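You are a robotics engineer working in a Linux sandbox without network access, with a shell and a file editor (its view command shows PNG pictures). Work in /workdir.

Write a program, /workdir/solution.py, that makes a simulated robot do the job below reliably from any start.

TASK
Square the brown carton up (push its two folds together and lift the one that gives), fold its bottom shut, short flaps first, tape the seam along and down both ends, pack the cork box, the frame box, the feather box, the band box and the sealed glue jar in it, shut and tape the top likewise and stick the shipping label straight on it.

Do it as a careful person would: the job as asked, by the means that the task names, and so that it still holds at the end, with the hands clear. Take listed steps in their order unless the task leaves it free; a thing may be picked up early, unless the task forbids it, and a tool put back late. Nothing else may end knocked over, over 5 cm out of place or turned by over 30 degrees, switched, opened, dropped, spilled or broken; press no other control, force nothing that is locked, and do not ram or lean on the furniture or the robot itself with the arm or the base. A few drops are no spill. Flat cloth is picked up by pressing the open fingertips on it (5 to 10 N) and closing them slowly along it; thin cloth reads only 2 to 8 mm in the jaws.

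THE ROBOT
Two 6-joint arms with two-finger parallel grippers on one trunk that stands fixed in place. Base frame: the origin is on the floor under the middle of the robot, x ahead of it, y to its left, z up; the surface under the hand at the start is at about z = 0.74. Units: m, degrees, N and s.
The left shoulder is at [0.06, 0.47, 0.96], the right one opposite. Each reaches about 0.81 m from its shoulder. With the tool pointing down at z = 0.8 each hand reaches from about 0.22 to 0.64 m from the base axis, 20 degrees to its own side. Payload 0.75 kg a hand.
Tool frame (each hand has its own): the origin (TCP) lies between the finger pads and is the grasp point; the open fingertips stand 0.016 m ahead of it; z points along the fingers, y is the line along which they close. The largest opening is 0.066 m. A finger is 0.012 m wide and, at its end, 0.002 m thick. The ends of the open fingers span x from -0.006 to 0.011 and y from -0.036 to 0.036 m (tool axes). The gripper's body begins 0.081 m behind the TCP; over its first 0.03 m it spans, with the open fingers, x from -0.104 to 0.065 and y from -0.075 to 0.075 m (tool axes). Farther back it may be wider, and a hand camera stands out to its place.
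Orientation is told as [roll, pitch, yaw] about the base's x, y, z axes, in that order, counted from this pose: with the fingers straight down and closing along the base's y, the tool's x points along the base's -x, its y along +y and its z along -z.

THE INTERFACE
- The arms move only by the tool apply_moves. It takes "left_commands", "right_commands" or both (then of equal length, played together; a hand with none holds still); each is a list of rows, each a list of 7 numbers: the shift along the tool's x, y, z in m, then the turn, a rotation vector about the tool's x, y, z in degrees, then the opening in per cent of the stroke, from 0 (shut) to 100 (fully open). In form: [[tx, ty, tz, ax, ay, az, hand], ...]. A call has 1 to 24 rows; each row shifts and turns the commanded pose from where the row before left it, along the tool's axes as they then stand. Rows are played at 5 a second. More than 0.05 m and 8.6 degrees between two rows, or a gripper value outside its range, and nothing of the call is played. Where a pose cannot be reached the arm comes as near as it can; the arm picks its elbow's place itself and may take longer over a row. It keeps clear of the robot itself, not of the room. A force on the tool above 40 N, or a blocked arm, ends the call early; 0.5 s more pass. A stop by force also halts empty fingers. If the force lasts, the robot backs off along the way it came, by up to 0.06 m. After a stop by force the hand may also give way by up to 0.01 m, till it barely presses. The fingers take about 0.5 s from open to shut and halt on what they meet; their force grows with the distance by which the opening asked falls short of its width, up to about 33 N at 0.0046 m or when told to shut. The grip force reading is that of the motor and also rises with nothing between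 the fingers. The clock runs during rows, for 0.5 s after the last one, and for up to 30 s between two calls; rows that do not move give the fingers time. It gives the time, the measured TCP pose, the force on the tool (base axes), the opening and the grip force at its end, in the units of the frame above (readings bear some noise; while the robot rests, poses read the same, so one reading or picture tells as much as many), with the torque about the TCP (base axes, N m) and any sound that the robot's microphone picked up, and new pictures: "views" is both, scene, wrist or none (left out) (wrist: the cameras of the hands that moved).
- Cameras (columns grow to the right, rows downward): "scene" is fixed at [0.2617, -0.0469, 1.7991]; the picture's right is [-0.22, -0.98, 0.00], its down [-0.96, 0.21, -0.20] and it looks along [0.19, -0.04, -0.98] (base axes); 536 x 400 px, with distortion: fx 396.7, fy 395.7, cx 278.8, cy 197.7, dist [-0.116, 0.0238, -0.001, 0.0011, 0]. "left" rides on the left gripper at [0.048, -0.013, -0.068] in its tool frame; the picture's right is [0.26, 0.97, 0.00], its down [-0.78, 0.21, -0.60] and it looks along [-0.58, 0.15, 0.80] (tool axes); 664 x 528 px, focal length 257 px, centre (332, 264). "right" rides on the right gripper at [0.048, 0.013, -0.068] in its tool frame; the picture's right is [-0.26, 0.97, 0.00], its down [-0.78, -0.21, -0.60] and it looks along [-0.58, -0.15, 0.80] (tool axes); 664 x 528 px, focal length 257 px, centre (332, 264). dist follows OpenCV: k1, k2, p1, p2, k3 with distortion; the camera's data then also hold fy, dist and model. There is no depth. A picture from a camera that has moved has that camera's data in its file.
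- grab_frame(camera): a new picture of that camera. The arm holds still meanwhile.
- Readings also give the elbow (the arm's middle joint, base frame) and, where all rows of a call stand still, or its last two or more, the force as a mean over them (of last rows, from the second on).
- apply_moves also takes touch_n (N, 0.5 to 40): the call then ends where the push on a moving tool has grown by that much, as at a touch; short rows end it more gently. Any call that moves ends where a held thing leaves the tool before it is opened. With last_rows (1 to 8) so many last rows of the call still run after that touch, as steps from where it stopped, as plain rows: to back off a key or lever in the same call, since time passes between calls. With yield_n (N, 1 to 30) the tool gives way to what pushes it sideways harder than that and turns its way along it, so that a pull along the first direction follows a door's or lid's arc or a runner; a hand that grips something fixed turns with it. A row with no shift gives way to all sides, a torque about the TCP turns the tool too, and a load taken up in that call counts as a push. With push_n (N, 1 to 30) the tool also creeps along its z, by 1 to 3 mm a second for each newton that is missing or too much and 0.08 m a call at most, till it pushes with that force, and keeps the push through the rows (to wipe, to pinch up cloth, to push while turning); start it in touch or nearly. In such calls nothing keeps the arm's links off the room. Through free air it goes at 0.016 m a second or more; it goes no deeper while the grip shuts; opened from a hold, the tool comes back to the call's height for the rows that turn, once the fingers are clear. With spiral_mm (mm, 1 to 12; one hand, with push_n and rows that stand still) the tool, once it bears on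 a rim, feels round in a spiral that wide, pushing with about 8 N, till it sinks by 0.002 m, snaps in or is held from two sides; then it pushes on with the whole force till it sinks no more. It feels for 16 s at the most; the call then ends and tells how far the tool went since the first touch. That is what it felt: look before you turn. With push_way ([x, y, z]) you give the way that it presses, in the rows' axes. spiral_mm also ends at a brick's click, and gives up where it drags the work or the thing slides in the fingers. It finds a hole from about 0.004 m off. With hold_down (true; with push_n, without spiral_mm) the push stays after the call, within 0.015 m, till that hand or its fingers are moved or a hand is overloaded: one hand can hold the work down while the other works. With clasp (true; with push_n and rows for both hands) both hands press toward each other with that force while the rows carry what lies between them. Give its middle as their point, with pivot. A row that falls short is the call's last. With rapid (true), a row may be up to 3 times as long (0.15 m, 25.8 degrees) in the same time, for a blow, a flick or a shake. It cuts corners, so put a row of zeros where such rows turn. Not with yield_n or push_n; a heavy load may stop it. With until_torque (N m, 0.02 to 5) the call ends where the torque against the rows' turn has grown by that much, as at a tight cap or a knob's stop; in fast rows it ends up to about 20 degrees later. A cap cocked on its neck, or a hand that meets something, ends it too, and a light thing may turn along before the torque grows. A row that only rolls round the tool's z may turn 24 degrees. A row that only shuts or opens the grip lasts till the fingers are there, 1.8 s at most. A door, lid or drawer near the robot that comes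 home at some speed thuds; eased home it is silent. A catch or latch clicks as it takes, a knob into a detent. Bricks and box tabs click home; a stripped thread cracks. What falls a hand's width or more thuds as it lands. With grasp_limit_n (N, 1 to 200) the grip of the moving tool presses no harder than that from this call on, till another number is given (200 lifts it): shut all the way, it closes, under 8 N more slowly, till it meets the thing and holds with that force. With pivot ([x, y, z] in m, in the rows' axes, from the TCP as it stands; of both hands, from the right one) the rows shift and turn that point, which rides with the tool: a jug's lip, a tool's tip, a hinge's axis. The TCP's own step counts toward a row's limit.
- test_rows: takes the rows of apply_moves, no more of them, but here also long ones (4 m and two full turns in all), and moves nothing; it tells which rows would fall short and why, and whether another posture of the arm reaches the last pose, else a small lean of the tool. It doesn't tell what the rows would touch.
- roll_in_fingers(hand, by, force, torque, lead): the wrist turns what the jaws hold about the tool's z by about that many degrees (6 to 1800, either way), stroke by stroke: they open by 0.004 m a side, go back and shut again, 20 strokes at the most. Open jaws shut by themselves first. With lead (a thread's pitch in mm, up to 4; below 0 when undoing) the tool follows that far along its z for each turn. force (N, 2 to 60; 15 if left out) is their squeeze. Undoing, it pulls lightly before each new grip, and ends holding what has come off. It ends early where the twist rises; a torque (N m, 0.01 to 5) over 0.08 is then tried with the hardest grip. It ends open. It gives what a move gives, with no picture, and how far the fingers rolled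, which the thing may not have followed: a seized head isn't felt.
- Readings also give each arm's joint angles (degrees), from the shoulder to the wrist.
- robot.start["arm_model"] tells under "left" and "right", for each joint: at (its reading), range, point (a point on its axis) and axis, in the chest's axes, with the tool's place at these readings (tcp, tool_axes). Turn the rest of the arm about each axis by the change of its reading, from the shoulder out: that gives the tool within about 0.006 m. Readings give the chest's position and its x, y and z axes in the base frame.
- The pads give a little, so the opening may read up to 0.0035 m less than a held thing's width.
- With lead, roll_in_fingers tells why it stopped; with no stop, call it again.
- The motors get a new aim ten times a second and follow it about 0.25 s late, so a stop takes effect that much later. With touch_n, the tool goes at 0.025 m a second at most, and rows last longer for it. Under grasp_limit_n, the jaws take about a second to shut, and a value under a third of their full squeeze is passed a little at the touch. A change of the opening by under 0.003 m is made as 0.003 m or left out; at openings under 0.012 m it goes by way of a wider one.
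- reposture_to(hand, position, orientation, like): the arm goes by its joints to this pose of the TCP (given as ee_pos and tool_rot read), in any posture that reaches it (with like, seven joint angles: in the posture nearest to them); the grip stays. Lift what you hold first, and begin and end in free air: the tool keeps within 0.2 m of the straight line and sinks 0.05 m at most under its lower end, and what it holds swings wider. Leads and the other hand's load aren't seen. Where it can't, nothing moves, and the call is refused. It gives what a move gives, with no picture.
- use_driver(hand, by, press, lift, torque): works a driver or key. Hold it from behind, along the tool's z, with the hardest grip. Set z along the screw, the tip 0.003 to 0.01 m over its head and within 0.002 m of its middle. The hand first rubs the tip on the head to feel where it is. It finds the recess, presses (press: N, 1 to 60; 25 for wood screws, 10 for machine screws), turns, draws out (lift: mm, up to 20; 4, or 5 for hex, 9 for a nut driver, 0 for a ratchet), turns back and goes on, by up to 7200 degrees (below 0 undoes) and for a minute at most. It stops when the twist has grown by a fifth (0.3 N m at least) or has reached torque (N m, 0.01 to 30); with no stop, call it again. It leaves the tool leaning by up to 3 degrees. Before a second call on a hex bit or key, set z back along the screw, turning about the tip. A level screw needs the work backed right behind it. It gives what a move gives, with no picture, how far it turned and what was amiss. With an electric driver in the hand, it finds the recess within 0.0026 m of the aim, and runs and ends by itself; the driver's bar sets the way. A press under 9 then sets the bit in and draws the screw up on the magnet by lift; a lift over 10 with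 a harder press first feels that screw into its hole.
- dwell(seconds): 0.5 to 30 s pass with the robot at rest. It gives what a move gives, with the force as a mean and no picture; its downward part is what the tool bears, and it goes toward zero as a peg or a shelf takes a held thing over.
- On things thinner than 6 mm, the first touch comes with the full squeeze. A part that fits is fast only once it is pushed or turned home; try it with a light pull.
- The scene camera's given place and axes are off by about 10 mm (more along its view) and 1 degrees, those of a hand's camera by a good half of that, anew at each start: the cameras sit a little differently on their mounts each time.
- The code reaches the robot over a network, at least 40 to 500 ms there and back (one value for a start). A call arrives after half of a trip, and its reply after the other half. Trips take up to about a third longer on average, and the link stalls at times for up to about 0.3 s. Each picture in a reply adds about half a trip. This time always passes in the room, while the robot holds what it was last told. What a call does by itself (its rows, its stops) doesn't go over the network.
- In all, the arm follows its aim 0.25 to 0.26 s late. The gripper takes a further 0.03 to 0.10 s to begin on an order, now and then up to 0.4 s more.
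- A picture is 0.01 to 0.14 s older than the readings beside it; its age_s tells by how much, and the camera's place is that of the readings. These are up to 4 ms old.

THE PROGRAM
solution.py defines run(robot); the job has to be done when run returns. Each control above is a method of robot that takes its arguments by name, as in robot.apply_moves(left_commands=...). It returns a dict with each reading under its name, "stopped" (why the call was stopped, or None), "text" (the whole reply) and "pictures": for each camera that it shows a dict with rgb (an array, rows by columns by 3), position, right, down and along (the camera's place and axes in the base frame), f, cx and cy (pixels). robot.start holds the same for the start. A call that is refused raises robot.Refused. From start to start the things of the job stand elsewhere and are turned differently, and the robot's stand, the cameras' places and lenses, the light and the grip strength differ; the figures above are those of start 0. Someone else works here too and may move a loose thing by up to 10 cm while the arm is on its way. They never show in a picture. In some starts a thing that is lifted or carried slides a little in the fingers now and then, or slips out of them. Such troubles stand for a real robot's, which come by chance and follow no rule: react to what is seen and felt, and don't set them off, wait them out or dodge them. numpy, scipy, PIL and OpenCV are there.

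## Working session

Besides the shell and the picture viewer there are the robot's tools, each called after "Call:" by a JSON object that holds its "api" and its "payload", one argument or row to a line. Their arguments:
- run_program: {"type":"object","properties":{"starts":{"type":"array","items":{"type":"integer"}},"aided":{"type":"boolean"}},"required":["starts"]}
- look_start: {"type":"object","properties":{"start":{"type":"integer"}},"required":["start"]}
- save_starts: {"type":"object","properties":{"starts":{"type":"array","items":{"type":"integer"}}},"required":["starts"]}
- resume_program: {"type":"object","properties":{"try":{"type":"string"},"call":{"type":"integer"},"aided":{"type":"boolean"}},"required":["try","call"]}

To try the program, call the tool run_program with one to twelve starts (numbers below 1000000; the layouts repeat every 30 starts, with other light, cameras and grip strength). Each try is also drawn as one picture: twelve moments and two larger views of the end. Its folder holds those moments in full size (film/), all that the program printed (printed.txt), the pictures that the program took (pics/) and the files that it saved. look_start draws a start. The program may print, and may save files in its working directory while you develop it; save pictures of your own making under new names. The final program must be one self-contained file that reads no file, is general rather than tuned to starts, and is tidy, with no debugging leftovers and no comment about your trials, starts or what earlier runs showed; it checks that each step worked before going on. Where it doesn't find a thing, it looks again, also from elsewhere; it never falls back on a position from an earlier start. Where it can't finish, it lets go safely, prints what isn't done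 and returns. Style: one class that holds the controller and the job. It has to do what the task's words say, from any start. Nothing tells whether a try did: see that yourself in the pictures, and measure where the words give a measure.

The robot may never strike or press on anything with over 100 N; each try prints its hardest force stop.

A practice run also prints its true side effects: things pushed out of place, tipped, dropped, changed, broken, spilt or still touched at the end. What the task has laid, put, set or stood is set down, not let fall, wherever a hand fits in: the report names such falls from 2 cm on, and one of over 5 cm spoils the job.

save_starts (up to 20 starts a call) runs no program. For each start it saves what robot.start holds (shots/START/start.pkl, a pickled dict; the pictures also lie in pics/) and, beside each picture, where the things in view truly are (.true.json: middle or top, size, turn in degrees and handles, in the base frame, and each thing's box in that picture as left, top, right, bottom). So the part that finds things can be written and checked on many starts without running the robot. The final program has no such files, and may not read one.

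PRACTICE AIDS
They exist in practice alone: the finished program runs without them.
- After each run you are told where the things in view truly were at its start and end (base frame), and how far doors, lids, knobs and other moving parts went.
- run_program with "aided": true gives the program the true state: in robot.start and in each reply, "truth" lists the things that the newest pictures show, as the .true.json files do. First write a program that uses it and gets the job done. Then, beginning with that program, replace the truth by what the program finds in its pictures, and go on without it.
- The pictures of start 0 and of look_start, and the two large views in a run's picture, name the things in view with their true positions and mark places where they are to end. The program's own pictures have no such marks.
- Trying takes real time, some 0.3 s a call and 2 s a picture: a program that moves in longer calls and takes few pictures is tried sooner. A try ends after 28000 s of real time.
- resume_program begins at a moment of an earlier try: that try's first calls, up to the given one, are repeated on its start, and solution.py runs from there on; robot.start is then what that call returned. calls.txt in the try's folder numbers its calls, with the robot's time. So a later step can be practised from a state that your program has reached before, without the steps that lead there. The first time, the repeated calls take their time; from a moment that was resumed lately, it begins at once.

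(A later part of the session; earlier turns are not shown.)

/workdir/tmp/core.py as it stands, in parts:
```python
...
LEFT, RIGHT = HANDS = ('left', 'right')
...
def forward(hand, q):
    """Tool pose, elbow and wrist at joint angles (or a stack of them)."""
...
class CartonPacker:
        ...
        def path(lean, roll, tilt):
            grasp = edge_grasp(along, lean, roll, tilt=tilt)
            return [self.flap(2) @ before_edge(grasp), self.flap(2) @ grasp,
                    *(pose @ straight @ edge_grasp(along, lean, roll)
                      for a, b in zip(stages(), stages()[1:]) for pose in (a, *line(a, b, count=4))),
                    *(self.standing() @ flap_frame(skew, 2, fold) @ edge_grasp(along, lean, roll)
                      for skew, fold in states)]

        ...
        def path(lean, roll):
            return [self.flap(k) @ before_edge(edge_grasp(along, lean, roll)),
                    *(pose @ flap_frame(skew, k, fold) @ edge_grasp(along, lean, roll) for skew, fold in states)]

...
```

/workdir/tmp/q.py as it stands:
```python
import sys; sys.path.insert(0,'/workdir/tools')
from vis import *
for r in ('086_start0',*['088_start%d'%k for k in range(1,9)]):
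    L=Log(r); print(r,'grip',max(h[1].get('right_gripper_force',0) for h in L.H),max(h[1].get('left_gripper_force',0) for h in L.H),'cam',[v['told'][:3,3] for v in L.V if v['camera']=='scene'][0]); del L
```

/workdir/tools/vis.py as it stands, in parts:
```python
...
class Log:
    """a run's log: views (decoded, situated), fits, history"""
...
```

```bash
cd /workdir && cat src/76_pack.py src/78_label.py src/dev.py | cut -c1-200; cat tools/mk.sh tools/sum.sh tools/q.py
```

```text
    # ------------------------------------------------------------------ turning over and packing

    def clasping(self, pose, pitch, gap=0.0):
        """Both hands at the carton's ends."""
        return {hand: pose @ tip_at((-side * (END + gap), 0.038, -0.025),
                                    axes(side * X, side * vec(0, -1, -0.3)) @ turn(Y, pitch))
                for hand, side in SIDE.items()}

    def clasp(self, way, pitch, push):
        """Both hands clasp the upturned carton by its ends and lead it through poses."""
        def carry(poses, force):
            self.play(self.clasping(np.array(poses), pitch),
                      {hand: side * force * poses[-1][:3, 0] for hand, side in SIDE.items()})

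        for hand, pose in self.clasping(self.place[CARTON], pitch, 0.03).items():
            self.move(hand, pose, 0.053, -SIDE[hand])
        if self.see(CARTON) > 0.015:
            return
        start = self.place[CARTON]
        self.go_both(self.clasping(start, pitch, 0.012))
        self.trim(*HANDS)
        self.go_both(self.clasping(start, pitch), 0.003)
        carry([start] * 5, push)
        carry(line(raised(start, 0.006), way[0], 0.006, 2), push)
        self.trace('clasp')
        carry(way, push)
        carry([way[-1]] * 5, 0)
        self.place[CARTON] = way[-1]
        self.go_both(self.clasping(way[-1], pitch, 0.03), 0.006)
        self.see(CARTON)

    def tipped(self, spot, angle, lift=0.0):
        return raised(spot @ self.resting(turn(X, 180 - angle)), lift)

    def plan_tipping(self):
        """A spot where the hands can tip the carton clear of the gun and the feeder, and the room that they take."""
        plans = []
        for x, y, yaw in itertools.product((0.03, 0.01, -0.01), np.arange(-0.06, 0.07, 0.02), (0, -8, 8)):
            spot = shift((*(WORK_SPOT + (x, y)), 0)) @ turn(Z, yaw - 72)
            holds = [self.clasping(self.tipped(spot, angle), 0, gap)
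                     for angle, gap in itertools.product((0, 45, 90), (0, 0.03))]
            margin = min(self.choose(hand, [[hold[hand] for hold in holds]], 0, 0.053, (CARTON, *HANDS, *GOODS),
                                     -side, 10)[1] for hand, side in SIDE.items())
            room = [box for hold in holds for pose in hold.values() for box in self.hand_room(pose, 0.053)]
            room += [*self.work_room(), *self.tipped(spot, 90) @ self.body(CARTON)]
            cost = 50 * np.hypot(x - 0.03, y) + 0.2 * abs(yaw) + 3 * len(self.in_the_way(room))
            plans.append((cost - margin, spot, room))
        return min(plans, key=first)[1:]

    def tip_over(self):
        """Lays the upturned carton on its side, after turning it to where the hands can grip its ends squarely."""
        spot, room = self.plan_tipping()
        if self.in_the_way(room):
            self.make_room(room)
        if norm(between(self.place[CARTON], self.tipped(spot, 0))[3:]) > 6:
            self.clasp([self.tipped(spot, 0, lift) for lift in (0.006, 0.003, 0)], 30, 16)
        else:
            self.clasp([*(self.tipped(spot, angle, min(0.006 + angle / 1000, 0.015)) for angle in range(0, 91, 3)),
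                        *(self.tipped(spot, 90, lift) for lift in (0.011, 0.007, 0.003, 0))], 0, 18)

    def turn_over(self):
        """Turns the carton the right way up in two quarter turns, and spreads its long flaps."""
        if self.bends[1] > 45:
            self.place[CARTON] = self.place[CARTON] @ turn(Y, 180)
            self.bends = np.repeat([180 - self.bends[0], 0, 90], [1, 4, 4])
        self.park(*HANDS)
        self.review()
        for _ in range(6):
            if self.place[CARTON][2, 2] < -0.5:
                self.tip_over()
        if self.place[CARTON][2, 2] < -0.5:
            raise RuntimeError('the carton does not tip over')
        self.park(LEFT)
        pose, states = raised(self.standing(), 0.015), np.linspace((90, 0), (90, -58), 8)
        grasps = {RIGHT: self.stand_up(0, states), LEFT: self.flap_grasp(LEFT, 0.04, pose, states)}
        self.take_flap(LEFT, grasps[LEFT], HANGING)
        self.spread_flaps(pose, grasps, -58)
        self.set_down(self.standing(PACKING_SPOT, PACKING_YAW), grasps[RIGHT])
        if self.bends[[1, 3]].max() > -22:
            raise RuntimeError('the long flaps do not stay spread')

    def slot(self, name, height=0.0):
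        """The pose of one of the goods at a height over its place in the carton; it leans so that the hand fits in."""
        x, y, layer, yaw = SLOTS[name]
        x *= np.interp(height, (0.05, 0.09), (1, 0.3))
        floor = BOARD / 2 - SHORT_HINGE + layer + self.size[name][2] / 2
        return self.place[CARTON] @ shift((x, y, floor + height)) @ turn(Y, -170 * x) @ turn(Z, yaw)

    def packing_grasps(self, name):
        """The grasp with which the right hand gets one of the goods to its place, for each of its like sides."""
        _, y, _, yaw = SLOTS[name]
        azimuth = 90 * np.sign(y) - yaw

        def grasp(slope, depth, beyond):
            return tip_at((self.size[name][2] / 2 - depth) * Z + beyond * heading(azimuth), pointing(azimuth, slope))

        options = itertools.product((76, 72, 68, 64), (0.019, 0.016, 0.013), (0.002,) if name == JAR else (0.003, 0.009))
        hold = self.best(RIGHT, options, lambda *hold: [self.slot(name, up) @ grasp(*hold) for up in (0, 0.02, 0.05, 0.18)],
                         lambda slope, depth, beyond: 200 * (beyond - 2 * depth), skip=[name], opening=0.06, enough=7)
        return turn(Z, np.arange(0, 360, 20 if name == JAR else 180)) @ grasp(*hold)

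    def stow(self, name):
        """Sets the held thing down in the carton."""
        self.move(RIGHT, self.holding_at(RIGHT, self.slot(name, 0.18)))
        self.see(CARTON, ('scene', RIGHT), STANDING)
        self.go(RIGHT, self.holding_at(RIGHT, self.slot(name, 0.17)))
        self.go(RIGHT, self.holding_at(RIGHT, self.slot(name, 0.09)), 0.015)
        self.check_grip(RIGHT)
        self.trim(RIGHT)
        way = [self.holding_at(RIGHT, self.slot(name, height)) for height in np.linspace(0.09, 0, 19)]
        self.play({RIGHT: way})
        self.trace('down', name)
        self.let_go(RIGHT, self.gap(RIGHT) + 0.009)
        self.play({RIGHT: way[::-1]})
        self.packed.append(name)
        self.trace('fit %.2f' % self.fit(name, self.look('scene', RIGHT), self.slot(name), INSIDE)[0], name)
        self.go_by(RIGHT, 0.1 * Z)

    def pack(self, name):
        """Packs one of the goods; one that the right hand cannot take as it lies is brought nearer first."""
        self.shift_carton(PACKING_SPOT, PACKING_YAW, 0.03)
        grasps = self.packing_grasps(name)
        width = self.size[name][0 if SLOTS[name][3] == 0 else 1]
        for _ in range(6):
            self.review()
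            margins = self.margins(RIGHT, self.place[name] @ grasps, [name, LEFT])
            if margins.max() < 3:
                if not any(self.ferry(name, vec(0.36, 0.02), [], onward) for onward in (grasps, None)):
                    break
                continue
            self.park(LEFT)
            if self.pick(RIGHT, name, grasps[margins.argmax()], width):
                self.held[RIGHT] = name, np.linalg.inv(grasps[0])
                return self.stow(name)
        raise RuntimeError(f'the {name} cannot be taken to the carton')

    # ------------------------------------------------------------------ labelling

    def label_spot(self):
        """Where the label belongs: on the far flap, along the seam."""
        return self.place[CARTON] @ shift((0, -0.03, FACE)) @ turn(Z, 180)

    def plan_label(self):
        """The margin with which the left hand can take the label and lay it, and how it best holds it."""
        holds = list(itertools.product((0, -15, 15, -30, 30, -45, -60), (1, -1)))
        paths = [[*(self.place[LABEL] @ shift(offset) @ label_grasp(*hold) for offset in PEELING),
                  *(self.label_spot() @ shift(offset) @ label_grasp(*hold) for offset in LAYING)] for hold in holds]
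        costs = 0.12 * np.abs(holds).sum(1)
        plans = {bend: self.choose(LEFT, paths, costs, 0.033, (LABEL, FEEDER, RIGHT), bend, 10) for bend in (1, -1)}
        bend = max(plans, key=lambda bend: plans[bend][1] - costs[plans[bend][0]])
        return plans[bend][1], label_grasp(*holds[plans[bend][0]]), bend

    def pull_carton(self, length):
        """The right hand hooks over the shut carton's far edge and draws it nearer."""
        def hook(inward, height):
            return self.place[CARTON] @ tip_at((0, inward - WIDTH / 2 - 0.01, FACE + height), pointing(-90, 90))

        self.move(RIGHT, hook(-0.012, 0.03), STROKE)
        for place in ((-0.012, -0.022), (length, -0.022), (length - 0.012, -0.02), (length - 0.012, 0.06)):
            self.go(RIGHT, hook(*place), 0.006)
        self.place[CARTON] = self.place[CARTON] @ shift(length * Y)
        self.see(CARTON, ('scene', RIGHT))

    def take_label(self):
        """Peels the label off its feeder by the end that stands out."""
        for _ in range(6):
            margin, grasp, bend = self.plan_label()
            if margin < 4 and self.place[CARTON][0, 3] > self.edges[0] + 0.06:
                self.pull_carton(0.03)
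                continue
            self.park(RIGHT)
            self.move(LEFT, self.place[LABEL] @ shift((-0.03, 0, 0.04)) @ grasp, 0.033, bend)
            if self.see(LABEL, ('scene', LEFT)) < 0.01:
                break
        start, *way = (self.place[LABEL] @ shift(offset) @ grasp for offset in PEELING)
        self.go(LEFT, shift(-0.028 * self.place[LABEL][:3, 0]) @ start, 0.01)
        self.trim(LEFT)
        self.go(LEFT, start, 0.004)
        self.grip(LEFT, 0)
        self.trace('shut', LABEL)
        self.held[LEFT] = LABEL, np.linalg.inv(grasp)
        for pose in way:
            self.go(LEFT, pose, 0.005)

    def over_label(self, along, height, slope, roll):
        return self.label_spot() @ tip_at((along, 0, height + 0.003), pointing(180, slope, roll))

    def rubbing_hold(self):
        return self.best(RIGHT, itertools.product((58, 64), (0, 180)),
                         lambda *hold: [self.over_label(along, 0, *hold) for along in (0.07, -0.055)],
                         opening=0.058, skip=(LEFT, LABEL))

    def lay_label(self):
        """Lays the label on the top, far end first, and presses it on before the left hand lets go."""
        self.see(CARTON, ('scene',))
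        if not self.holds(LABEL):
            self.take_label()
        for _ in range(4):
            hold = self.rubbing_hold()
            self.move(LEFT, self.holding_at(LEFT, self.label_spot() @ shift(LAYING[0])), bend=None)
            self.move(RIGHT, self.over_label(0.09, 0.08, *hold), 0.058)
            if self.see(CARTON, ('scene', RIGHT)) < 0.01:
                break
        self.trim(LEFT)
        if not self.check_grip(LEFT, 'scene', RIGHT):
            del self.held[LEFT]
            raise RuntimeError('the label is not in the fingers')
        for offset in LAYING:
            self.go(LEFT, self.holding_at(LEFT, self.label_spot() @ shift(offset)), 0.005)
        for along in (0.045, 0.015):
            self.touch(RIGHT, self.over_label(along, 0, *hold), -Z)
            self.press(RIGHT, -10 * Z)
            if along < 0.03:
                self.let_go(LEFT, 0.012)
                self.place[LABEL] = self.label_spot()
                self.go_by(LEFT, -0.03 * self.label_spot()[:3, 0], 0.005)
                self.go_by(LEFT, 0.06 * (Z - self.label_spot()[:3, 0]))
            self.go(RIGHT, self.over_label(along, 0.025, *hold), 0.008, force=0 * Z)
        self.trace('free', LABEL)

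    def rub_label(self):
        """The right hand rubs the label down while the left one holds the carton."""
        hold = self.rubbing_hold()
        self.hold_top(0.092, -0.03, (170, 150, 130))
        for opening in (0.058, 0.018):
            self.move(RIGHT, self.over_label(-0.05, 0.025, *hold), opening)
            self.touch(RIGHT, self.over_label(-0.05, 0, *hold), -Z)
            self.press(RIGHT, -12 * Z)
            self.go(RIGHT, self.over_label(0.06, 0, *hold), 0.004)
            self.trace('rubbed', LABEL)
            self.go(RIGHT, self.over_label(0.055, 0.025, *hold), 0.008, force=0 * Z)
        self.stand_back(*HANDS)
        self.see(CARTON, ('scene',))
        share, pose, _ = self.fit(LABEL, self.look('scene'), raised(self.label_spot(), 0.001), ON_TABLE)
        self.trace('label %.2f %s' % (share, between(self.label_spot(), pose)), LABEL)
        if share < 0.6 or abs(between(self.label_spot(), pose)[5]) > 6:
            raise RuntimeError('the label does not lie straight on the carton')

import pickle, time, traceback, zlib
np.set_printoptions(precision=3, suppress=True, linewidth=200)
F = lambda v, k=1: ','.join('%.0f' % (x * k) for x in v)
TRUE = {CARTON: 'brown carton', GUN: 'red tape gun', JAR: 'sealed glue jar'}


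class Spy:
    def __init__(s, robot):
        s.r, s.start, s.Refused, s.n, s.T, s.hist = robot, robot.start, robot.Refused, 0, {}, []

    def __getattr__(s, name):
        def call(**k):
            r = getattr(s.r, name)(**k); s.n += 1
            if r.get('truth'): s.T = {t['name']: t for t in r['truth']}
            s.hist.append((s.n, {a: b for a, b in r.items() if a != 'pictures'}, dict(s.P.aim), [f.name for f in traceback.extract_stack()][-8:]))
            x = [l[:160] for l in r['text'].split('\n') if not l.startswith(('time_s', 'left_', 'right_', 'chest', 'left joints allow', 'right joints allow', 'stops so far', 'heard: rip'))]
            if x and name != 'grab_frame': print('  NOTE', s.n, *x)
            return r
        return call


class Dev(CartonPacker):
    sh = np.zeros(3); views = []; fits = []; marks = {}

    def true_carton(s):
        T = {k.replace('brown carton ', ''): t for k, t in s.robot.T.items() if 'brown carton' in k}
        a = [180 - t['now'] if k == 'back wall' else t['now'] for k, t in T.items() if 'wall' in k]
        if len(T) < 4 or not a: return None
        d, o = vec(cos(a[0]), 0, sin(a[0])), vec(sin(a[0]), 0, -cos(a[0])); A, P = [], []
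        W = {'front': -.075 * d - .00175 * Z, 'back': .075 * d + .00175 * Z, 'left': -.105 * X - .00175 * o, 'right': .105 * X + .00175 * o}
        for k, t in T.items():
            w = k.split()
            if k == 'brown carton': A.append(W['front']); P.append(t['centre'])
            elif w[-1] == 'wall': A.append(W[w[0]]); P.append(t['centre'])
            elif w[-1] == 'flap': A.append(W[w[0]] + Y * (.0505 if w[0] in ('front', 'back') else .047) * (1 if w[1] == 'top' else -1)); P.append(t['pivot'])
        A, P = np.array(A), np.array(P); R = Rotation.align_vectors(P - P.mean(0), A - A.mean(0))[0].as_matrix()
        return P.mean(0) - R @ A.mean(0) + s.sh, R, a[0], ' '.join(k[0] + k.split()[1][0] + '%.0f' % t['now'] for k, t in sorted(T.items(), key=lambda x: x[0].split()[1:2]) if 'flap' in k and abs(t['n

    def err(s, name):
        p = s.pose_of(name)
        if name == CARTON:
            t = s.true_carton()
            if not t: return '?'
            return f'at {F(t[0], 1e3)}/{bearing(t[1][:, 0]):.0f} nz{np.degrees(np.arcsin(t[1][2, 1])):.0f} err {F(p[:3, 3] - t[0], 1e3)}/{wrap(bearing(p[:3, 0]) - bearing(t[1][:, 0]), 180):.1f} sq {t[
        t = s.robot.T.get(TRUE.get(name, name))
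        if not t: return '?'
        if name == LABEL: return f"yaw {t['yaw'] + 90:.0f}({bearing(p[:3, 0]):.1f}) off {F((vec(*t['centre']) + s.sh - p[:3, 3]) @ p[:3, :3], 1e3)} tilt{t['tilt']} {t['foot_top_z']}"
        return f"err {F(apply(p, vec(-.1405, .0495, 0) * (name == GUN)) - t['centre'] - s.sh, 1e3)}/{wrap(bearing(p[:3, 0]) - t['yaw'], 90) * (name != JAR):.0f}" + f" tilt{t['tilt']}" * bool(t['tilt']

    def trace(s, tag='', name=CARTON):
        if not isinstance(s.robot, Spy): return
        if tag == 'MISHAP': import sys; tag += ' ' + ' '.join(f'{f.name}:{f.lineno}' for f in traceback.extract_tb(sys.exc_info()[2])[1:])
        if s.err(name) == '?' and 'truth' in s.robot.start: s.robot.grab_frame(camera='scene')
        print(' ', s.robot.n, tag, s.err(name), *[h[0] + ' e' + F(s.tool(h)[:3, 3] - s.goal(h)[:3, 3], 1e3) + ' F' + F(s.reply[h + '_ft_force']) for h in HANDS if abs(s.goal(h)[1, 3]) < .55])

    def look(s, *c):
        V = super().look(*c)
        for v in V: v['id'] = len(s.views); s.views.append({**v, 'n': s.robot.n, 'rgb': cv2.imencode('.png', v['rgb'])[1], 'truth': s.robot.T})
        return V

    def state(s): return pickle.dumps({k: v for k, v in s.__dict__.items() if k not in ('robot', 'reply')})

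    def fit(s, name, views, *a, **k):
        r = super().fit(name, views, *a, **k); s.share = r[0]
        s.fits.append((s.robot.n, name, [v['id'] for v in views], a, k, r, s.state())); return r

    def see(s, name, *a, **k):
        n = len(s.fits); r = super().see(name, *a, **k)
        print(' ', s.robot.n, 'see', name[:5], 'sh%.2f x%d d%.0f' % (s.share, len(s.fits) - n, r * 1e3), s.err(name)); return r

    def survey(s):
        super().survey(); T = {k: t for v in s.views for k, t in v['truth'].items()}
        if T:
            s.sh = np.mean([s.place[n][:3, 3] - T[TRUE.get(n, n)]['centre'] for n in (*GOODS, LABEL)], 0); s.robot.T = T
            print('  sh', F(s.sh, 1e3), 'edges', s.edges, *[n[:3] + ' ' + s.err(n) for n in s.place if n != FEEDER])


def run(robot):
    spy = Spy(robot); spy.P = P = Dev(spy); k0 = 0
    if globals().get('STATE'):
        k0, spy.n, st = pickle.loads(zlib.decompress(STATE)); P.__dict__.update(pickle.loads(st))
    try:
        if 'main' in globals(): k0 = k = main(P) or 99
        for k, (what, step) in list(enumerate(P.steps()))[k0:]:
            P.marks[k] = (k, spy.n, P.state())
            if k >= globals().get('STOP', 99): break
            print('STEP', k, what, 'call', spy.n, time.strftime('%X'), 'cpu %d' % time.process_time(), 'pics', len(P.views)); P.attempt(step) if globals().get('RETRY') else step()
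        else: P.marks[k + 1] = (k + 1, spy.n, P.state()); print('ALL DONE', spy.n)
    except Exception as e:
        print('ERR', spy.n, repr(e)[:200], [f'{f.name}:{f.lineno}' for f in traceback.extract_tb(e.__traceback__)][1:])
    print('END', time.strftime('%X'), 'cpu %d' % time.process_time(), 'pics', len(P.views)); pickle.dump(P.marks, open('marks.pkl', 'wb')); pickle.dump((P.views, P.fits, spy.hist), open('log.pkl', 'wb
#!/bin/bash
# mk.sh [stop] [run step]   (env RETRY=1)
cd /workdir; tools/build.sh; cat tmp/core.py src/dev.py > solution.py; echo "STOP=${1:-99}; RETRY=${RETRY:-0}" >> solution.py
if [ -n "$2" ]; then python3 -c "
import pickle,zlib,sys
m=pickle.load(open('runs/$2/marks.pkl','rb'))[$3]; print('STATE=',repr(zlib.compress(pickle.dumps(m)))); print('resume at call',m[1],file=sys.stderr)" >> solution.py; fi
python3 -m py_compile solution.py
#!/bin/bash
# sum.sh [max lines per run] : mishaps of the last run call
cd /workdir; n=$(ls runs | tail -1 | cut -d_ -f1); for d in runs/${N:-$n}_*; do echo "== ${d#runs/} steps $(grep ^STEP $d/printed.txt | sed 's/STEP \([0-9]*\).* call \([0-9]*\).*/\1:\2/' | tr '\n' ' ') $(grep -c '^ALL DONE' $d/printed.txt | sed 's/1/DONE/;s/0/FAILED/')"; sed 's/ *$//' $d/printed.txt | grep -E "^Mishap|MISHAP|^ERR|^While" | sed 's/ play:[0-9]*//;s/ send:[0-9]*//;s/; the commanded pose is now the measured one//' | head -${1:-6} | cut -c1-${2:-210}; done
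"""q.py run first last hand: joints, aims and notes"""
import sys; sys.path.insert(0,'/workdir/tools')
from vis import *
L=Log(sys.argv[1]); h=dict(l=LEFT,r=RIGHT)[sys.argv[4]]
for n,r,aim,st in L.H:
    if int(sys.argv[2])<=n<=int(sys.argv[3]) and h+'_ee_pos' in r:
        print(n,'/'.join(s for s in st if s not in('call','send','play','run','attempt'))[-28:],np.int32(np.array(r[h+'_ee_pos'])*1e3),np.int32(np.delete(r[h+'_joint angles'],2)),'aim',np.int32(aim[h]),'F',np.int32(r[h+'_ft_force']),*re.findall(r'\(row.*|stopped in row \d+',r['text']))
```

```bash
cd /workdir && cat src/50_vision.py | cut -c1-200
```

```text
    # ------------------------------------------------------------------ seeing

    def look(self, *cameras):
        """New views from cameras, taken with the arms at rest."""
        hands = [hand for hand in HANDS if hand in cameras]
        if hands:
            self.play({hand: [self.goal(hand)] for hand in hands}, views='both' if 'scene' in cameras else 'wrist')
        pictures = (self.reply if hands else self.robot.grab_frame(camera='scene'))['pictures']
        views = []
        for camera in cameras:
            shot = pictures[camera]
            told = axes(vec(*shot['along']), vec(*shot['down']), shot['position'])
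            views.append(self.situate({
                'camera': camera, 'rgb': np.asarray(shot['rgb'], np.uint8), 'lens': vec(*shot.get('dist', [0] * 5)),
                'matrix': np.array([[shot['f'], 0, shot['cx'] - 0.5],
                                    [0, shot.get('fy', shot['f']), shot['cy'] - 0.5], [0, 0, 1]]),
                'told': told if camera == 'scene' else np.linalg.solve(self.read_pose(camera), told),
                'read': {hand: self.joints(hand) - self.offset[hand] for hand in HANDS},
                'gaps': {hand: self.gap(hand) for hand in HANDS}}))
        return views

    def camera_pose(self, view):
        camera = view['camera']
        pose = view['told'] @ self.mount[camera]
        if camera == 'scene':
            return pose
        return self.base[camera] @ forward(camera, view['read'][camera] + self.offset[camera])[0] @ pose

    def situate(self, view):
        """Adds the camera's true pose, its colour balance and the arms' places to a view."""
        arms = [arm_spheres(hand, (view['read'][hand] + self.offset[hand])[None], hand_spheres(view['gaps'][hand]))
                for hand in HANDS]
        centres, radii = np.vstack([arm[0][0] for arm in arms]), 1.3 * np.hstack([arm[1] for arm in arms]) + 0.006
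        pose = self.camera_pose(view)
        outside = norm(centres - pose[:3, 3]) > radii + 0.01
        return {**view, 'pose': pose, 'gains': self.gains[view['camera']], 'arms': (centres[outside], radii[outside])}

    def aim_camera(self, hand, target, azimuth, slope=55, away=0.28):
        """Brings a hand's camera to where it sees a point clear of the fingers, looking about that way."""
        sight = vec(-0.15, 0.05 * SIDE[hand], 1)
        poses, costs = [], []
        for swing, rise, stretch, roll in itertools.product((0, 25, -25, 50, -50, 80, -80), (0, 12, -12, -24),
                                                            (1, 1.3, 1.7), range(-90, 91, 30)):
            pose = shift(target) @ pointing(azimuth + swing, slope + rise, roll) @ shift(-away * stretch * Z)
            poses.append([pose @ np.linalg.inv(axes(sight, Y, (0.048, -0.012 * SIDE[hand], -0.068)))])
            costs.append(0.1 * abs(swing) + 0.2 * abs(rise) + 12 * (stretch - 1) + 0.02 * abs(roll))
        self.move(hand, poses[self.choose(hand, poses, np.array(costs), enough=30)[0]][0], STROKE)

    def calibrate(self):
        """Finds the joints' offsets and the cameras' true places from many views of the table."""
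        self.park(*HANDS)
        views = self.look('scene')
        for hand in HANDS:
            room, postures = self.gauge(hand), []
            while len(postures) < 13:
                point = self.random.uniform((0.28, -0.1, 0.94), (0.55, 0.45, 1.1)) * (1, SIDE[hand], 1)
                target = self.random.uniform((0.45, -0.2, 0.76), (0.7, 0.15, 0.76))
                roll = self.random.uniform(-30, 30) + 14 * (len(postures) - 6)
                q = self.posture(hand, axes(target - point, Y, point) @ turn(Z, roll) @ turn(Y, 25), 1)
                if leeway(q) > 14 and room(q[None]).min() > 0.05:
                    postures.append(q)
            for q in postures:
                self.travel(hand, q)
                views += self.look(hand)
            self.park(hand)
        points = self.adjust(views)
        for camera in self.gains:
            pixels = np.vstack([view['rgb'][tinted(view, 'table') > 0.5] for view in views if view['camera'] == camera])
            self.gains[camera] = TABLE_GREEN / pixels.mean(0)
        return [self.situate({key: view[key] for key in view if key != 'table'}) for view in views], points

    def adjust(self, views):
        """Fits the arms' and cameras' errors to the features that the views share; gives the features' places."""
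        seen_in, track, rays = feature_tracks(views)
        arm = np.r_[1, 1, 1, 2, 2, 3, [0.005] * 3, [0.6] * 3, [0.003] * 3, 0.4, 0.4, 0]
        spread = np.r_[arm, arm, 0.01, 0.01, 0.02, 1, 1, 1]

        def solve(x, weights):
            errors = x * spread
            for hand, (offset, mount, base) in zip(HANDS, errors[:36].reshape(2, 3, 6)):
                self.offset[hand], self.mount[hand] = offset, motion(mount)
                self.base[hand] = shift(shoulder(hand)) @ motion(base) @ shift(-shoulder(hand))
            self.mount['scene'] = motion(errors[36:])
            return triangulate(np.array([self.camera_pose(view) for view in views])[seen_in], track, rays, weights)

        x, weights = np.zeros(len(spread)), np.ones(len(track))
        for tolerance in 0.004 * vec(30, 20, 10, 6, 4, 3, 2, 1.5, 1, 1, 1, 1):
            for _ in range(4):
                _, miss, depth = solve(x, weights)
                trust = 1 / (1 + (norm(miss) / tolerance) ** 2)
                weights = (trust / np.maximum(depth, 0.1)) ** 2
            scale, miss = trust[:, None] / (1.5 * tolerance), solve(x, weights)[1]
            slopes = np.array([((solve(x + 0.01 * e, weights)[1] - miss) * scale).ravel() * 100 for e in np.eye(len(x))])
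            x -= np.linalg.solve(slopes @ slopes.T + np.eye(len(x)), slopes @ (miss * scale).ravel() + x)
        points, miss, _ = solve(x, weights)
        if np.median(norm(miss)) > 0.003:
            raise RuntimeError('the views do not agree on where the cameras are')
        return points[np.bincount(track, norm(miss) < 0.003) >= 4]

    def fit(self, name, views, pose, spread, frame=None, reaches=(0.03, 0.02, 0.012, 0.006, 0.004, 0.003)):
        """Fits a thing's outline to views; gives the share of it that is confirmed, its pose and its bends.

        `spread` tells how far each of these may be off: shift and turn in `frame`, then the carton's bends.
        """
        spread = np.pad(np.asarray(spread, float), (0, 15 - len(spread)))
        free = np.flatnonzero(spread)
        frame = shift(pose[:3, 3]) if frame is None else frame
        inner, others = np.linalg.solve(frame, pose), self.obstacles([name])

        def model(x):
            step = np.zeros(15)
            step[free] = x * spread[free]
            moved, bends = frame @ motion(step) @ inner, self.bends + step[6:]
            return {colour: moved @ boxes for colour, boxes in self.parts(name, bends).items()}, moved, bends

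        x, share = np.zeros(len(free)), 0.0
        samples = {colour: edge_points(boxes, 0.009 if name in (CARTON, GUN) else 0.005)
                   for colour, boxes in self.parts(name).items() if colour}
        for reach in reaches:
            parts, nudged = model(x)[0], [model(x + 0.001 * e)[0] for e in np.eye(len(x))]
            normal, pull, confirmed, total = np.eye(len(x)), -x, 0, 8
            for colour, (index, places, _) in samples.items():
                screens = np.concatenate([others, *(boxes for key, boxes in parts.items() if key != colour)])
                moved = np.array([on_boxes(other[colour], index, places) for other in nudged])
                for view in views:
                    chosen, pixels, normals = outline(view, parts[colour], samples[colour], screens)
                    if len(chosen) < 4:
                        continue
                    size = norm(moved[0, chosen] - view['pose'][:3, 3]).mean() / view['matrix'][0, 0]
                    span = int(np.clip(reach / size, 3, 40))
                    miss, clarity = nearest_edges(view, colour, pixels, normals, span)
                    slopes = ((project(view, moved[:, chosen]) - pixels) * normals).sum(-1) * 1000
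                    weights = np.where(clarity > 0.2, clarity, 0) / (1 + (3 * miss / span) ** 2) ** 2 * 2 / span
                    normal, pull = normal + (slopes * weights) @ slopes.T, pull + slopes @ (weights * miss)
                    confirmed += ((clarity > 0.2) & (np.abs(miss) < max(1.3, 0.002 / size))).sum()
                    total += len(chosen)
            x, share = x + np.linalg.solve(normal, pull), confirmed / total
        return (share, *model(x)[1:])

    def search(self, name, views, stance, yaws, spread):
        """The best fit of a thing anywhere on the table; `stance` is its pose over the origin before any yaw."""
        parts, scores = self.parts(name), np.zeros((len(yaws), *GRID.shape[:2]))
        for colour in filter(None, parts):
            votes = top_view(views, colour, (stance @ parts[colour])[:, 2, 3].mean(), np.array(self.fixtures))
            for score, yaw in zip(scores, yaws):
                inside = footprint(turn(Z, yaw) @ stance @ parts[colour])
                ring = cv2.dilate(inside, np.ones((7, 7))) - inside
                score += cv2.filter2D(votes, -1, inside / inside.sum() - ring / ring.sum(), borderType=0)
        best = (0.0, None, None)
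        for _ in range(6):
            k, i, j = np.unravel_index(scores.argmax(), scores.shape)
            scores[max(k - 2, 0):k + 3, norm(GRID - GRID[i, j]) < 0.04] = 0
            scores[:, norm(GRID - GRID[i, j]) < 0.04] *= 0.7
            best = max(best, self.fit(name, views, shift(GRID[i, j]) @ turn(Z, yaws[k]) @ stance, spread), key=first)
            if best[0] > 0.7:
                break
        return best

    def resting(self, attitude):
        """The carton's pose when it rests on the table over the origin."""
        corners = [apply(box, CORNERS) for box in attitude @ self.body(CARTON)]
        return raised(attitude, self.table - np.min(corners, (0, 1))[2])

    def stances(self, name):
        """The ways in which a thing may rest on the table, each with the yaws that tell its poses apart."""
        if name == CARTON and name in self.place:
            others = ((0, np.arange(40, 220, 10)), (90, np.arange(-180, 180, 10)), (180, np.arange(-150, 30, 10)))
            return [(shift(self.place[name][:3, 3] * (-1, -1, 0)) @ self.place[name], np.arange(-60, 61, 10)),
                    *((self.resting(turn(X, angle)), yaws) for angle, yaws in others
                      if self.bends[0] > 20 and not self.packed and abs(cos(angle) - self.place[name][2, 2]) > 0.03
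                      and (angle < 180 or self.bends[5] > 45))]
        rest = shift((self.table + RESTING[name]) * Z)
        if name == CARTON:
            return [(rest @ turn(X, 90), np.arange(-170, 0, 10))]
        return [(rest, np.arange(-180, 180, 10) if name == GUN else np.arange(-90, 90, 180 if name == JAR else 10))]

    def find(self, name, views, spread=ON_TABLE):
        """Brings a thing's place up to date from views, wherever it now is; tells whether it was seen."""
        found = self.fit(name, views, self.place[name], spread) if name in self.place else (0.0,)
        for k, (stance, yaws) in enumerate(self.stances(name)):
            if found[0] < (0.4 if k else 0.6):
                found = max(found, self.search(name, views, stance, yaws, spread), key=first)
        if found[0] >= 0.5:
            _, self.place[name], self.bends = found
            if name == LABEL:
                self.place[FEEDER] = self.place[LABEL]
        return found[0] >= 0.5

    def see(self, name, cameras=('scene', *HANDS), spread=ON_TABLE):
        """Looks at a thing, if need be from elsewhere; tells how far it is from where it was thought to be."""
        before = self.place.get(name, np.eye(4))
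        if self.find(name, self.look(*cameras), spread):
            step = between(before, self.place[name])
            return norm(step[:3]) + 0.001 * norm(step[3:]) * (name != JAR)
        free = [hand for hand in HANDS if not (self.force[hand].any() or self.clamped(hand))]
        self.stand_back(*free)
        views = self.look('scene')
        for hand, target in itertools.product(free, (vec(0.42, 0, 0), vec(0.48, 0.28, 0))):
            self.aim_camera(hand, target * (1, SIDE[hand], 1) + self.table * Z, -45 * SIDE[hand], away=0.35)
            views += self.look(hand)
            self.park(hand)
        if not self.find(name, views, spread):
            raise RuntimeError(f'the {name} is not to be seen')
        return np.inf

    def review(self):
        """Checks from above that the loose things are still where they were."""
        views = self.look('scene')
        for name in (GUN, LABEL, *GOODS):
            if name not in self.packed and not self.holds(name):
                points = wireframe(self.place[name] @ self.body(name))
                if in_sight(views[0], points, self.obstacles([name])).mean() > 0.7:
                    if self.fit(name, views, self.place[name], np.multiply(ON_TABLE, 0.001), reaches=(0.008,))[0] < 0.35:
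                        self.find(name, views)

    def survey(self):
        """Calibrates, then finds the table and everything on it."""
        views, points = self.calibrate()
        self.unknown = []
        names = (CARTON, LABEL, GUN, *GOODS)
        missing = [name for name in names if not self.find(name, views, (0.03, 0.03, 0.01, 0, 0, 15))]
        if len(missing) == len(names):
            raise RuntimeError('nothing is to be seen on the table')
        self.table = np.percentile([self.place[n][2, 3] - RESTING[n] for n in names if n not in missing], 70)
        for name in self.place:
            self.place[name][2, 3] = self.table + RESTING.get(name, RESTING[LABEL])
        green = top_view(views, 'table', self.table, self.obstacles()) > 0.5
        self.edges = vec(GRID[green.sum(1) > 30, 0, 0].min(), GRID[0, green.sum(0) > 20, 1].max())
        self.fence_off(points[(np.abs(points - (0.78, -0.1, self.table + 0.19)) < (0.22, 0.5, 0.1)).all(1)])
        for name in missing:
            self.see(name)
        self.fixtures.append(block((0.5, self.place[GUN][1, 3] - 0.36, self.table), (0.6, 0.4, 0.16)))

    def fence_off(self, points):
        """Makes an obstacle of the board that stands behind the work, from the features on it."""
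        if len(points) < 15:
            return
        terms = np.c_[np.ones(len(points)), points[:, 1:]]
        plane = vec(np.median(points[:, 0]), 0, 0)
        for tolerance in np.geomspace(0.06, 0.01, 12):
            trust = 1 / (1 + ((terms @ plane - points[:, 0]) / tolerance) ** 2)
            plane = np.linalg.lstsq(terms * trust[:, None], points[:, 0] * trust, rcond=None)[0]
        right, left = np.percentile(points[trust > 0.5, 1], (2, 98)) + (-0.08, 0.03)
        middle = vec(0, (right + left) / 2, self.table + 0.13)
        middle[0] = plane @ (1, *middle[1:])
        self.fixtures.append(axes(vec(1, *-plane[1:]), Y, middle) @ block(0.05 * Z, (0.32, left - right, 0.1)))
```

```bash
cd /workdir && cat > tmp/near.py <<'EOF'
import sys; sys.path.insert(0,'/workdir/tools')
from vis import *
for run in sys.argv[1:]:
    L=Log(run)
    on=False; out=[]
    H=[h for h in L.H if 'right_ee_pos' in h[1]]
    for i,(n,r,aim,st) in enumerate(H):
        if 'lay_tape' in st and 'trim' in st and 'touch' not in st:
            print('==',run,n)
            for (n,r,aim,st) in H[i:i+7]:
                g=forward(RIGHT,aim[RIGHT])[0][:3,3]; gl=forward(LEFT,aim[LEFT])[0][:3,3]
                print('  ',n,[s for s in st if s not in('call','send','play')][-1][:5],'R',np.int32(np.array(r['right_ee_pos'])*1e3),'d',np.int32((np.array(r['right_ee_pos'])-g)*1e3),'F',np.int32(r['right_ft_force']),'L',np.int32((np.array(r['left_ee_pos'])-gl)*1e3),''.join(re.findall(r'heard:(.*)',r['text']))[:50])
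EOF
python3 tmp/near.py 091_start7 091_start2 | cut -c1-170 | head -60
```

```text
== 091_start7 247
   247 trim R [ 184   33 1019] d [ -1   3 -11] F [ 0  0 -8] L [ 4 -4  5] 
   248 go R [ 191   29 1018] d [  0   3 -11] F [-1  9 -5] L [ 4 -4  5] 
   249 press R [ 192   28 1020] d [ 1  2 -9] F [-6 13 -3] L [ 4 -3  5]  rip
   250 go R [194  27 983] d [ 2  1 -5] F [-6  4  1] L [ 4 -3  5]  rip
   251 go R [ 228    1 1020] d [ 4  0 -6] F [-5 11 -5] L [ 4 -3  5] 
   252 go R [ 236   -4 1027] d [ 3  0 -5] F [-4 11 -3] L [ 4 -3  5]  snap
   253 go R [ 207   14 1027] d [ 0  1 -6] F [ 1 -8 -4] L [ 4 -3  5] 
== 091_start7 705
   705 trim R [184  58 945] d [  0   1 -12] F [ 0 -1 -5] L [ 3 -2  5] 
   706 go R [189  53 946] d [  0   1 -10] F [-1  9 -7] L [ 3 -2  5] 
   707 press R [194  52 947] d [ 4  0 -8] F [-6  7 -1] L [ 3 -2  5]  rip
   708 go R [188  61 927] d [-2  9 11] F [-11  10  12] L [ 3 -2  4] 
   709 go R [217  33 977] d [-3  8 22] F [-9 13  9] L [ 3 -2  4] 
   710 go R [225  25 987] d [-3  7 26] F [-9 12 11] L [ 3 -2  4] 
   711 go R [234  17 996] d [-3  7 28] F [-10  12  12] L [ 3 -2  4] 
== 091_start7 788
   788 trim R [186  54 950] d [ 1  2 -7] F [-1  3 -7] L [ 2 -1  4] 
   789 go R [191  48 946] d [  0   2 -10] F [-1 10 -6] L [ 2 -1  4] 
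   790 press R [194  46 946] d [  3   0 -10] F [-5  8 -3] L [ 3 -1  4]  rip
   791 go R [188  55 927] d [-2  8 11] F [-10   9  11] L [ 3 -2  4] 
   792 go R [216  27 977] d [-5  8 22] F [-10  12  10] L [ 3 -2  4] 
   793 go R [227  19 987] d [-3  7 26] F [-9 12 10] L [ 3 -2  4] 
   794 go R [235  11 996] d [-3  7 28] F [-9 12 12] L [ 3 -2  4] 
== 091_start7 869
   869 trim R [187  52 948] d [ 1  1 -9] F [ 0  9 -7] L [ 4 -2  4] 
   870 go R [191  48 946] d [  0   1 -10] F [-1  9 -7] L [ 4 -2  4] 
   871 press R [194  45 947] d [  2   0 -10] F [-6  6 -3] L [ 4 -2  4]  rip
   872 go R [188  54 927] d [-3  8 11] F [-11  10  11] L [ 4 -2  4] 
   873 go R [217  27 978] d [-4  7 23] F [-11  12  11] L [ 4 -2  4] 
   874 go R [226  20 987] d [-4  7 25] F [-10  12  12] L [ 4 -2  4] 
   875 go R [235  12 996] d [-4  7 28] F [-9 11 13] L [ 4 -2  4] 
== 091_start7 949
   949 trim R [181  49 946] d [  0   1 -12] F [ 0  1 -7] L [ 6 -2  4] 
   950 go R [188  44 947] d [  0   1 -10] F [-1 10 -6] L [ 6 -2  4] 
   951 press R [190  42 948] d [ 2  0 -9] F [-5  3 -2] L [ 6 -2  4]  rip
   952 go R [186  52 929] d [-1  9 12] F [-11  10  11] L [ 6 -2  4] 
   953 go R [216  25 980] d [-3  8 24] F [-9 12 10] L [ 6 -2  4] 
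   954 go R [224  18 989] d [-3  8 26] F [-10  12  11] L [ 6 -2  4] 
   955 go R [234  10 998] d [-2  8 29] F [-9 12 12] L [ 6 -2  4] 
== 091_start2 289
   289 trim R [ 194   39 1025] d [ 3 -4 -5] F [ 0 -8 -3] L [-7 -3  0] 
   290 go R [ 201   34 1022] d [ 4 -4 -6] F [-2 10 -5] L [-7 -3  0] 
   291 press R [ 203   33 1025] d [ 6 -5 -3] F [-5 14 -4] L [-7 -3  0]  rip
   292 go R [205  32 987] d [ 8 -7  0] F [-5  4  1] L [-6 -3  0]  rip, rip
   293 go R [ 239    2 1020] d [10 -9 -5] F [-4 11 -5] L [-6 -3  0] 
   294 go R [ 245   -3 1027] d [ 8 -8 -5] F [-4 12 -5] L [-6 -3  0]  snap
   295 go R [ 218   16 1028] d [ 5 -8 -4] F [ 0 -8 -4] L [-6 -3  0] 
== 091_start2 751
   751 trim R [189  59 949] d [ 3 -6 -6] F [-1  9 -7] L [-14  -3   0] 
   752 go R [196  54 950] d [ 4 -5 -4] F [-1 12 -7] L [-14  -3   0] 
   753 press R [197  53 950] d [ 5 -7 -5] F [-8 13 -2] L [-14  -3   0]  rip
   754 go R [198  53 915] d [ 6 -7  1] F [-7  4  1] L [-14  -3   0]  rip, rip
   755 go R [230  23 949] d [  8 -10  -3] F [-5 12 -5] L [-14  -3   0]  snap, rip, snap, rip
   756 go R [203  44 950] d [ 3 -8 -2] F [ 0 -8 -2] L [-14  -3   0] 
   757 go R [ 201   46 1025] d [ 1 -6 -7] F [ 0  1 -8] L [-14  -3   0] 
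```

```bash
cd /workdir && for s in 2 3 4 5 7 8; do echo == $s; grep -E " (wall|top|near|tape) (err|\[)| grip .*tilt" runs/091_start$s/printed.txt | cut -c1-120 | head -12; done | head -80
```

```text
== 2
  75 grip 0.85 [-2. -1. -0.  0. -0.  1.] err -0,1,-2/0 tilt4 l e-1,1,-2 F9,-11,-2
  96 grip 0.86 [ 2.  0.  1.  0. -0.  0.] err 0,1,-3/0 tilt1 l e-1,-1,-1 F-7,5,2
  264 grip 0.66 [ 0.  0. -0.  0.  0.  0.] err 1,-0,-4/0 tilt90 l e-1,-3,4 F1,-5,24 r e-1,-0,-5 F-9,-1,-10
  268 wall err 1,-1,-5/0 tilt90 l e-1,-3,4 F2,-6,23 r e-0,-2,-3 F11,1,-4
  276 top err 2,-1,-1/-1 tilt90 l e-1,-3,4 F2,-8,23 r e-1,-6,-0 F7,2,11
  291 near err 2,-1,2/1 tilt90 l e-0,-2,3 F8,-9,26 r e2,0,-0 F-5,14,-4
  304 grip 0.85 [ 3. -2. -9. -0.  3. -0.] err 5,0,-0/-0 tilt3
  315 tape [0.93 1.   0.93] [89. 90. 90. 89. 90.  1.  0.  2. -2.] at 395,-142,866/140 nz-90 err 1,-1,-0/0.2 sq 88(89) lb
  416 grip 0.87 [ 1.  0. -1.  0.  1.  0.] err 1,1,-2/0 tilt1 l e-3,1,-3 F-5,10,-0
  441 grip 0.84 [-1.  1.  1. -0. -0. -0.] err 1,-1,-2/0 tilt1 r e-1,4,3 F1,1,3
  460 grip 0.73 [ 0.  0.  1. -0. -1. -0.] err 0,0,-2/0 tilt1 l e-4,2,-3 F-4,8,-0
  485 grip 0.84 [ 1.  1. -1.  0.  1.  0.] err 2,-0,-2/0 tilt2 r e-1,3,2 F1,1,3
== 3
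  74 grip 0.85 [-3.  0. -1.  0.  1.  1.] err -1,-0,-3/0 tilt2 l e0,6,-13 F6,-7,-4
  271 grip 0.43 [  3.   1. -26.   0.   8.   0.] err 1,1,-5/1 tilt98 l e-0,-2,2 F2,-4,23 r e-2,-0,-5 F-10,-2,-9
  275 wall err -0,0,-5/2 tilt91 l e-0,-2,2 F2,-4,23 r e4,-1,-1 F13,2,-1
  283 top err 1,-1,-3/-3 tilt90 l e-0,-2,2 F2,-5,20 r e3,-4,-2 F8,3,10
  298 near err 3,-3,0/0 tilt90 l e-0,-2,3 F10,-12,24 r e4,-2,0 F-6,13,-3
  311 grip 0.91 [ 7. -1. -3.  0.  1. -0.] err 6,-1,0/-0 tilt1
  322 tape [0.93 1.   0.93] [89. 86. 90. 87. 90.  1.  0. -1. -1.] at 399,-136,867/144 nz-90 err 1,-0,-1/0.3 sq 89(89) lb
  403 grip 0.75 [-0.  0.  0. -0. -0. -0.] err 0,-0,-2/-0 tilt12 l e-4,0,-5 F-7,9,-1
  428 grip 0.85 [-0. -0. -1.  0.  0.  0.] err 1,0,-2/0 tilt2 r e2,2,3 F2,1,3
  447 grip 0.85 [ 0.  0. -0.  0. -1.  0.] err 0,-1,-3/0 tilt1 l e-3,2,-4 F-5,9,1
  472 grip 0.80 [ 1.  0. -1. -0.  0.  0.] err 1,-1,-2/-0 tilt1 r e3,3,3 F0,2,4
  491 grip 0.80 [-0.  0.  1. -0.  0.  0.] err 1,1,-3/0 tilt1 l e-4,1,-4 F-6,11,-0
== 4
  231 grip 0.50 [-1. -2.  7. -0. -1. -0.] err 1,-0,-2/-5 tilt88 l e-1,-3,2 F3,-9,26 r e2,-3,-4 F12,3,0
  235 wall err -0,1,-2/-0 tilt90 l e-1,-3,2 F4,-9,25 r e0,-0,0 F11,1,-2
  243 top err 2,-1,-1/0 tilt90 l e-1,-3,2 F4,-10,22 r e-1,-6,0 F7,2,11
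  258 near err 1,-1,2/0 tilt90 l e-1,-2,3 F12,-12,24 r e1,-1,2 F-6,11,-3
  276 grip 0.84 [-1. -1.  4. -0. -1. -0.] err 5,-1,2/-0 tilt2 r e0,4,-3 F0,2,-2
  286 tape [0.93 1.   0.4 ] [89. 88. 90. 89. 90.  1.  1.  0. -1.] at 402,-145,865/143 nz-90 err 1,0,1/-0.2 sq 88(89) lb9
  310 grip 0.48 [ 2. -1. -9. -0.  4. -0.] err 2,0,-4/-3 tilt92 l e3,-4,3 F4,-12,34 r e4,4,-15 F12,3,-1
  314 wall err 1,1,-3/-1 tilt90 l e3,-4,3 F4,-12,34 r e2,0,-1 F12,2,-3
  322 top err 1,-1,-1/-5 tilt90 l e3,-3,2 F3,-11,32 r e-0,-2,-2 F6,2,10
  336 near err 3,-1,2/1 tilt90 l e5,-0,3 F-2,2,31 r e4,-1,1 F-5,11,-4
  349 grip 0.90 [  2.  -2. -13.  -0.   4.  -0.] err 5,-1,1/-1 tilt6 r e-4,4,-10 F-6,-1,-1
  360 tape [0.93 1.   0.93] [89. 88. 90. 88. 90.  1.  1.  0. -1.] at 403,-146,865/143 nz-90 err 0,-0,1/-0.1 sq 88(89) lb
== 5
  220 grip 0.56 [  4.   1. -29.   0.   7.   0.] err -4,2,-9/7 tilt99 l e-1,-1,3 F-1,2,21 r e0,0,-5 F-10,-2,-9
  224 wall err -5,2,-9/9 tilt92 l e-1,-1,3 F-1,4,22 r e2,-2,-3 F12,2,-2
  232 top err -2,1,-7/-6 tilt90 l e-1,-1,3 F1,-1,19 r e1,-4,-6 F8,3,9
  247 near err 4,2,-3/-1 tilt90 l e-0,-2,3 F13,-13,26 r e5,-3,-2 F-4,7,-5
  260 grip 0.77 [-1. -2. -4. -1.  2. -1.] err -4,0,-2/-1 tilt3
  271 tape [0.93 1.   0.93] [88. 88. 90. 88. 90.  2. -0. -1. -1.] at 407,-142,868/144 nz-90 err -4,1,-0/-0.6 sq 88(88) l
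  349 grip 0.88 [ 1.  1. -1.  0. -1.  0.] err -2,2,-2/-1 tilt2 l e-0,4,-6 F-5,10,1
  374 grip 0.85 [-2.  0. -0.  0.  0. -0.] err -3,1,-4/-1 tilt3 r e2,1,2 F0,1,2
  393 grip 0.86 [ 2.  0. -2.  0. -1.  0.] err -2,1,-3/-1 tilt2 l e-1,4,-7 F-5,10,0
  417 grip 0.85 [-1.  0. -1.  0.  1.  0.] err -4,1,-3/-0 tilt2 r e2,1,3 F1,2,4
  436 grip 0.79 [ 1.  0. -2. -0. -1.  0.] err -2,2,-4/-1 tilt2 l e-1,3,-6 F-5,10,1
  461 grip 0.82 [ 0.  3. -2.  0. -0.  0.] err -6,2,-3/-0 tilt2 r e1,1,2 F1,1,3
== 7
  222 grip 0.58 [-2.  0. -2.  0. -0.  0.] err -1,0,-5/4 tilt90 l e-1,-2,3 F3,-10,24 r e-0,0,-5 F-9,0,-8
  226 wall err -1,1,-5/1 tilt90 l e-1,-2,3 F4,-9,24 r e1,-1,0 F12,0,-3
  234 top err -1,-1,-3/-6 tilt90 l e-1,-2,3 F3,-9,23 r e1,-4,-1 F7,1,9
  249 near err -0,-1,-3/-0 tilt90 l e1,-2,4 F8,-8,25 r e1,-0,-1 F-7,13,-3
  262 grip 0.82 [ -1.  -2. -32.  -0.  11.  -1.] err 2,0,-1/-1 tilt12 r e1,4,-2 F-0,2,-3
  273 tape [0.93 1.   0.93] [88. 82. 90. 87. 90.  2.  0. -2.  1.] at 400,-141,870/143 nz-90 err -1,-1,-3/-0.2 sq 88(88) 
  351 grip 0.72 [ 2.  0. -3.  0. -1. -0.] err 3,0,-3/0 tilt1 l e-1,4,-3 F-2,9,2
  378 grip 0.40 [ 3.  0. -4.  0. -4. -0.] err -2,-0,-2/1 tilt12 r e1,-1,-3 F4,10,-3
  416 grip 0.85 [-1.  1. -2. -0.  0. -0.] err 1,-1,-4/0 tilt2 r e3,-1,2 F1,1,3
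  435 grip 0.85 [ 1.  0. -3.  0. -0.  0.] err 1,1,-4/-1 tilt2 l e-1,5,-4 F-5,10,0
  459 grip 0.85 [-2.  1. -2.  0.  4.  0.] err -0,-0,-3/1 tilt4 r e3,-1,-0 F1,1,2
  478 grip 0.79 [ 1. -0. -3. -0. -0.  0.] err 1,1,-4/-1 tilt1 l e-0,5,-5 F-6,11,0
== 8
  74 grip 0.81 [ 1.  0. -0.  0.  0.  0.] err 1,0,-4/-0 tilt1 l e0,-1,0 F-4,5,2
  314 grip 0.56 [ 2. -1.  1.  0.  0. -0.] err -1,-1,-5/2 tilt90 l e1,-3,3 F0,1,23 r e1,1,-5 F3,0,-0
  318 wall err -0,-1,-5/0 tilt90 l e1,-3,3 F0,2,22 r e0,-2,-0 F12,1,-3
  326 top err -0,-2,-2/-5 tilt90 l e1,-2,3 F1,0,20 r e1,-5,-1 F7,2,11
  341 near err 0,-1,-0/-0 tilt91 l e1,-2,4 F11,-12,26 r e1,-1,2 F-7,11,-4
  354 grip 0.92 [ 0.  1.  4.  0. -1.  0.] err 3,-1,1/1 tilt1
  365 tape [0.93 1.   0.93] [87. 89. 90. 90. 90.  4.  2. -3.  0.] at 407,-130,868/143 nz-90 err 0,0,-1/-0.4 sq 88(87) lb
  382 grip 0.34 [ 0.  0. -2.  0.  1. -0.] err 1,-1,-2/13 tilt1 l e-1,-4,0 F2,-1,2
  466 grip 0.85 [ 0.  0. -2.  0. -1.  0.] err 1,-0,-3/-0 tilt1 l e-2,2,-8 F-7,10,1
  491 grip 0.84 [-1.  0. -2.  0. -0. -0.] err 1,0,-3/0 tilt2 r e1,3,2 F1,1,3
  510 grip 0.84 [ 1.  1. -1.  0. -1. -0.] err 0,0,-2/-0 tilt1 l e-3,2,-8 F-5,9,1
  535 grip 0.83 [-0.  0. -1. -0.  1.  0.] err 1,-0,-2/1 tilt1 r e4,1,3 F2,1,2
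```

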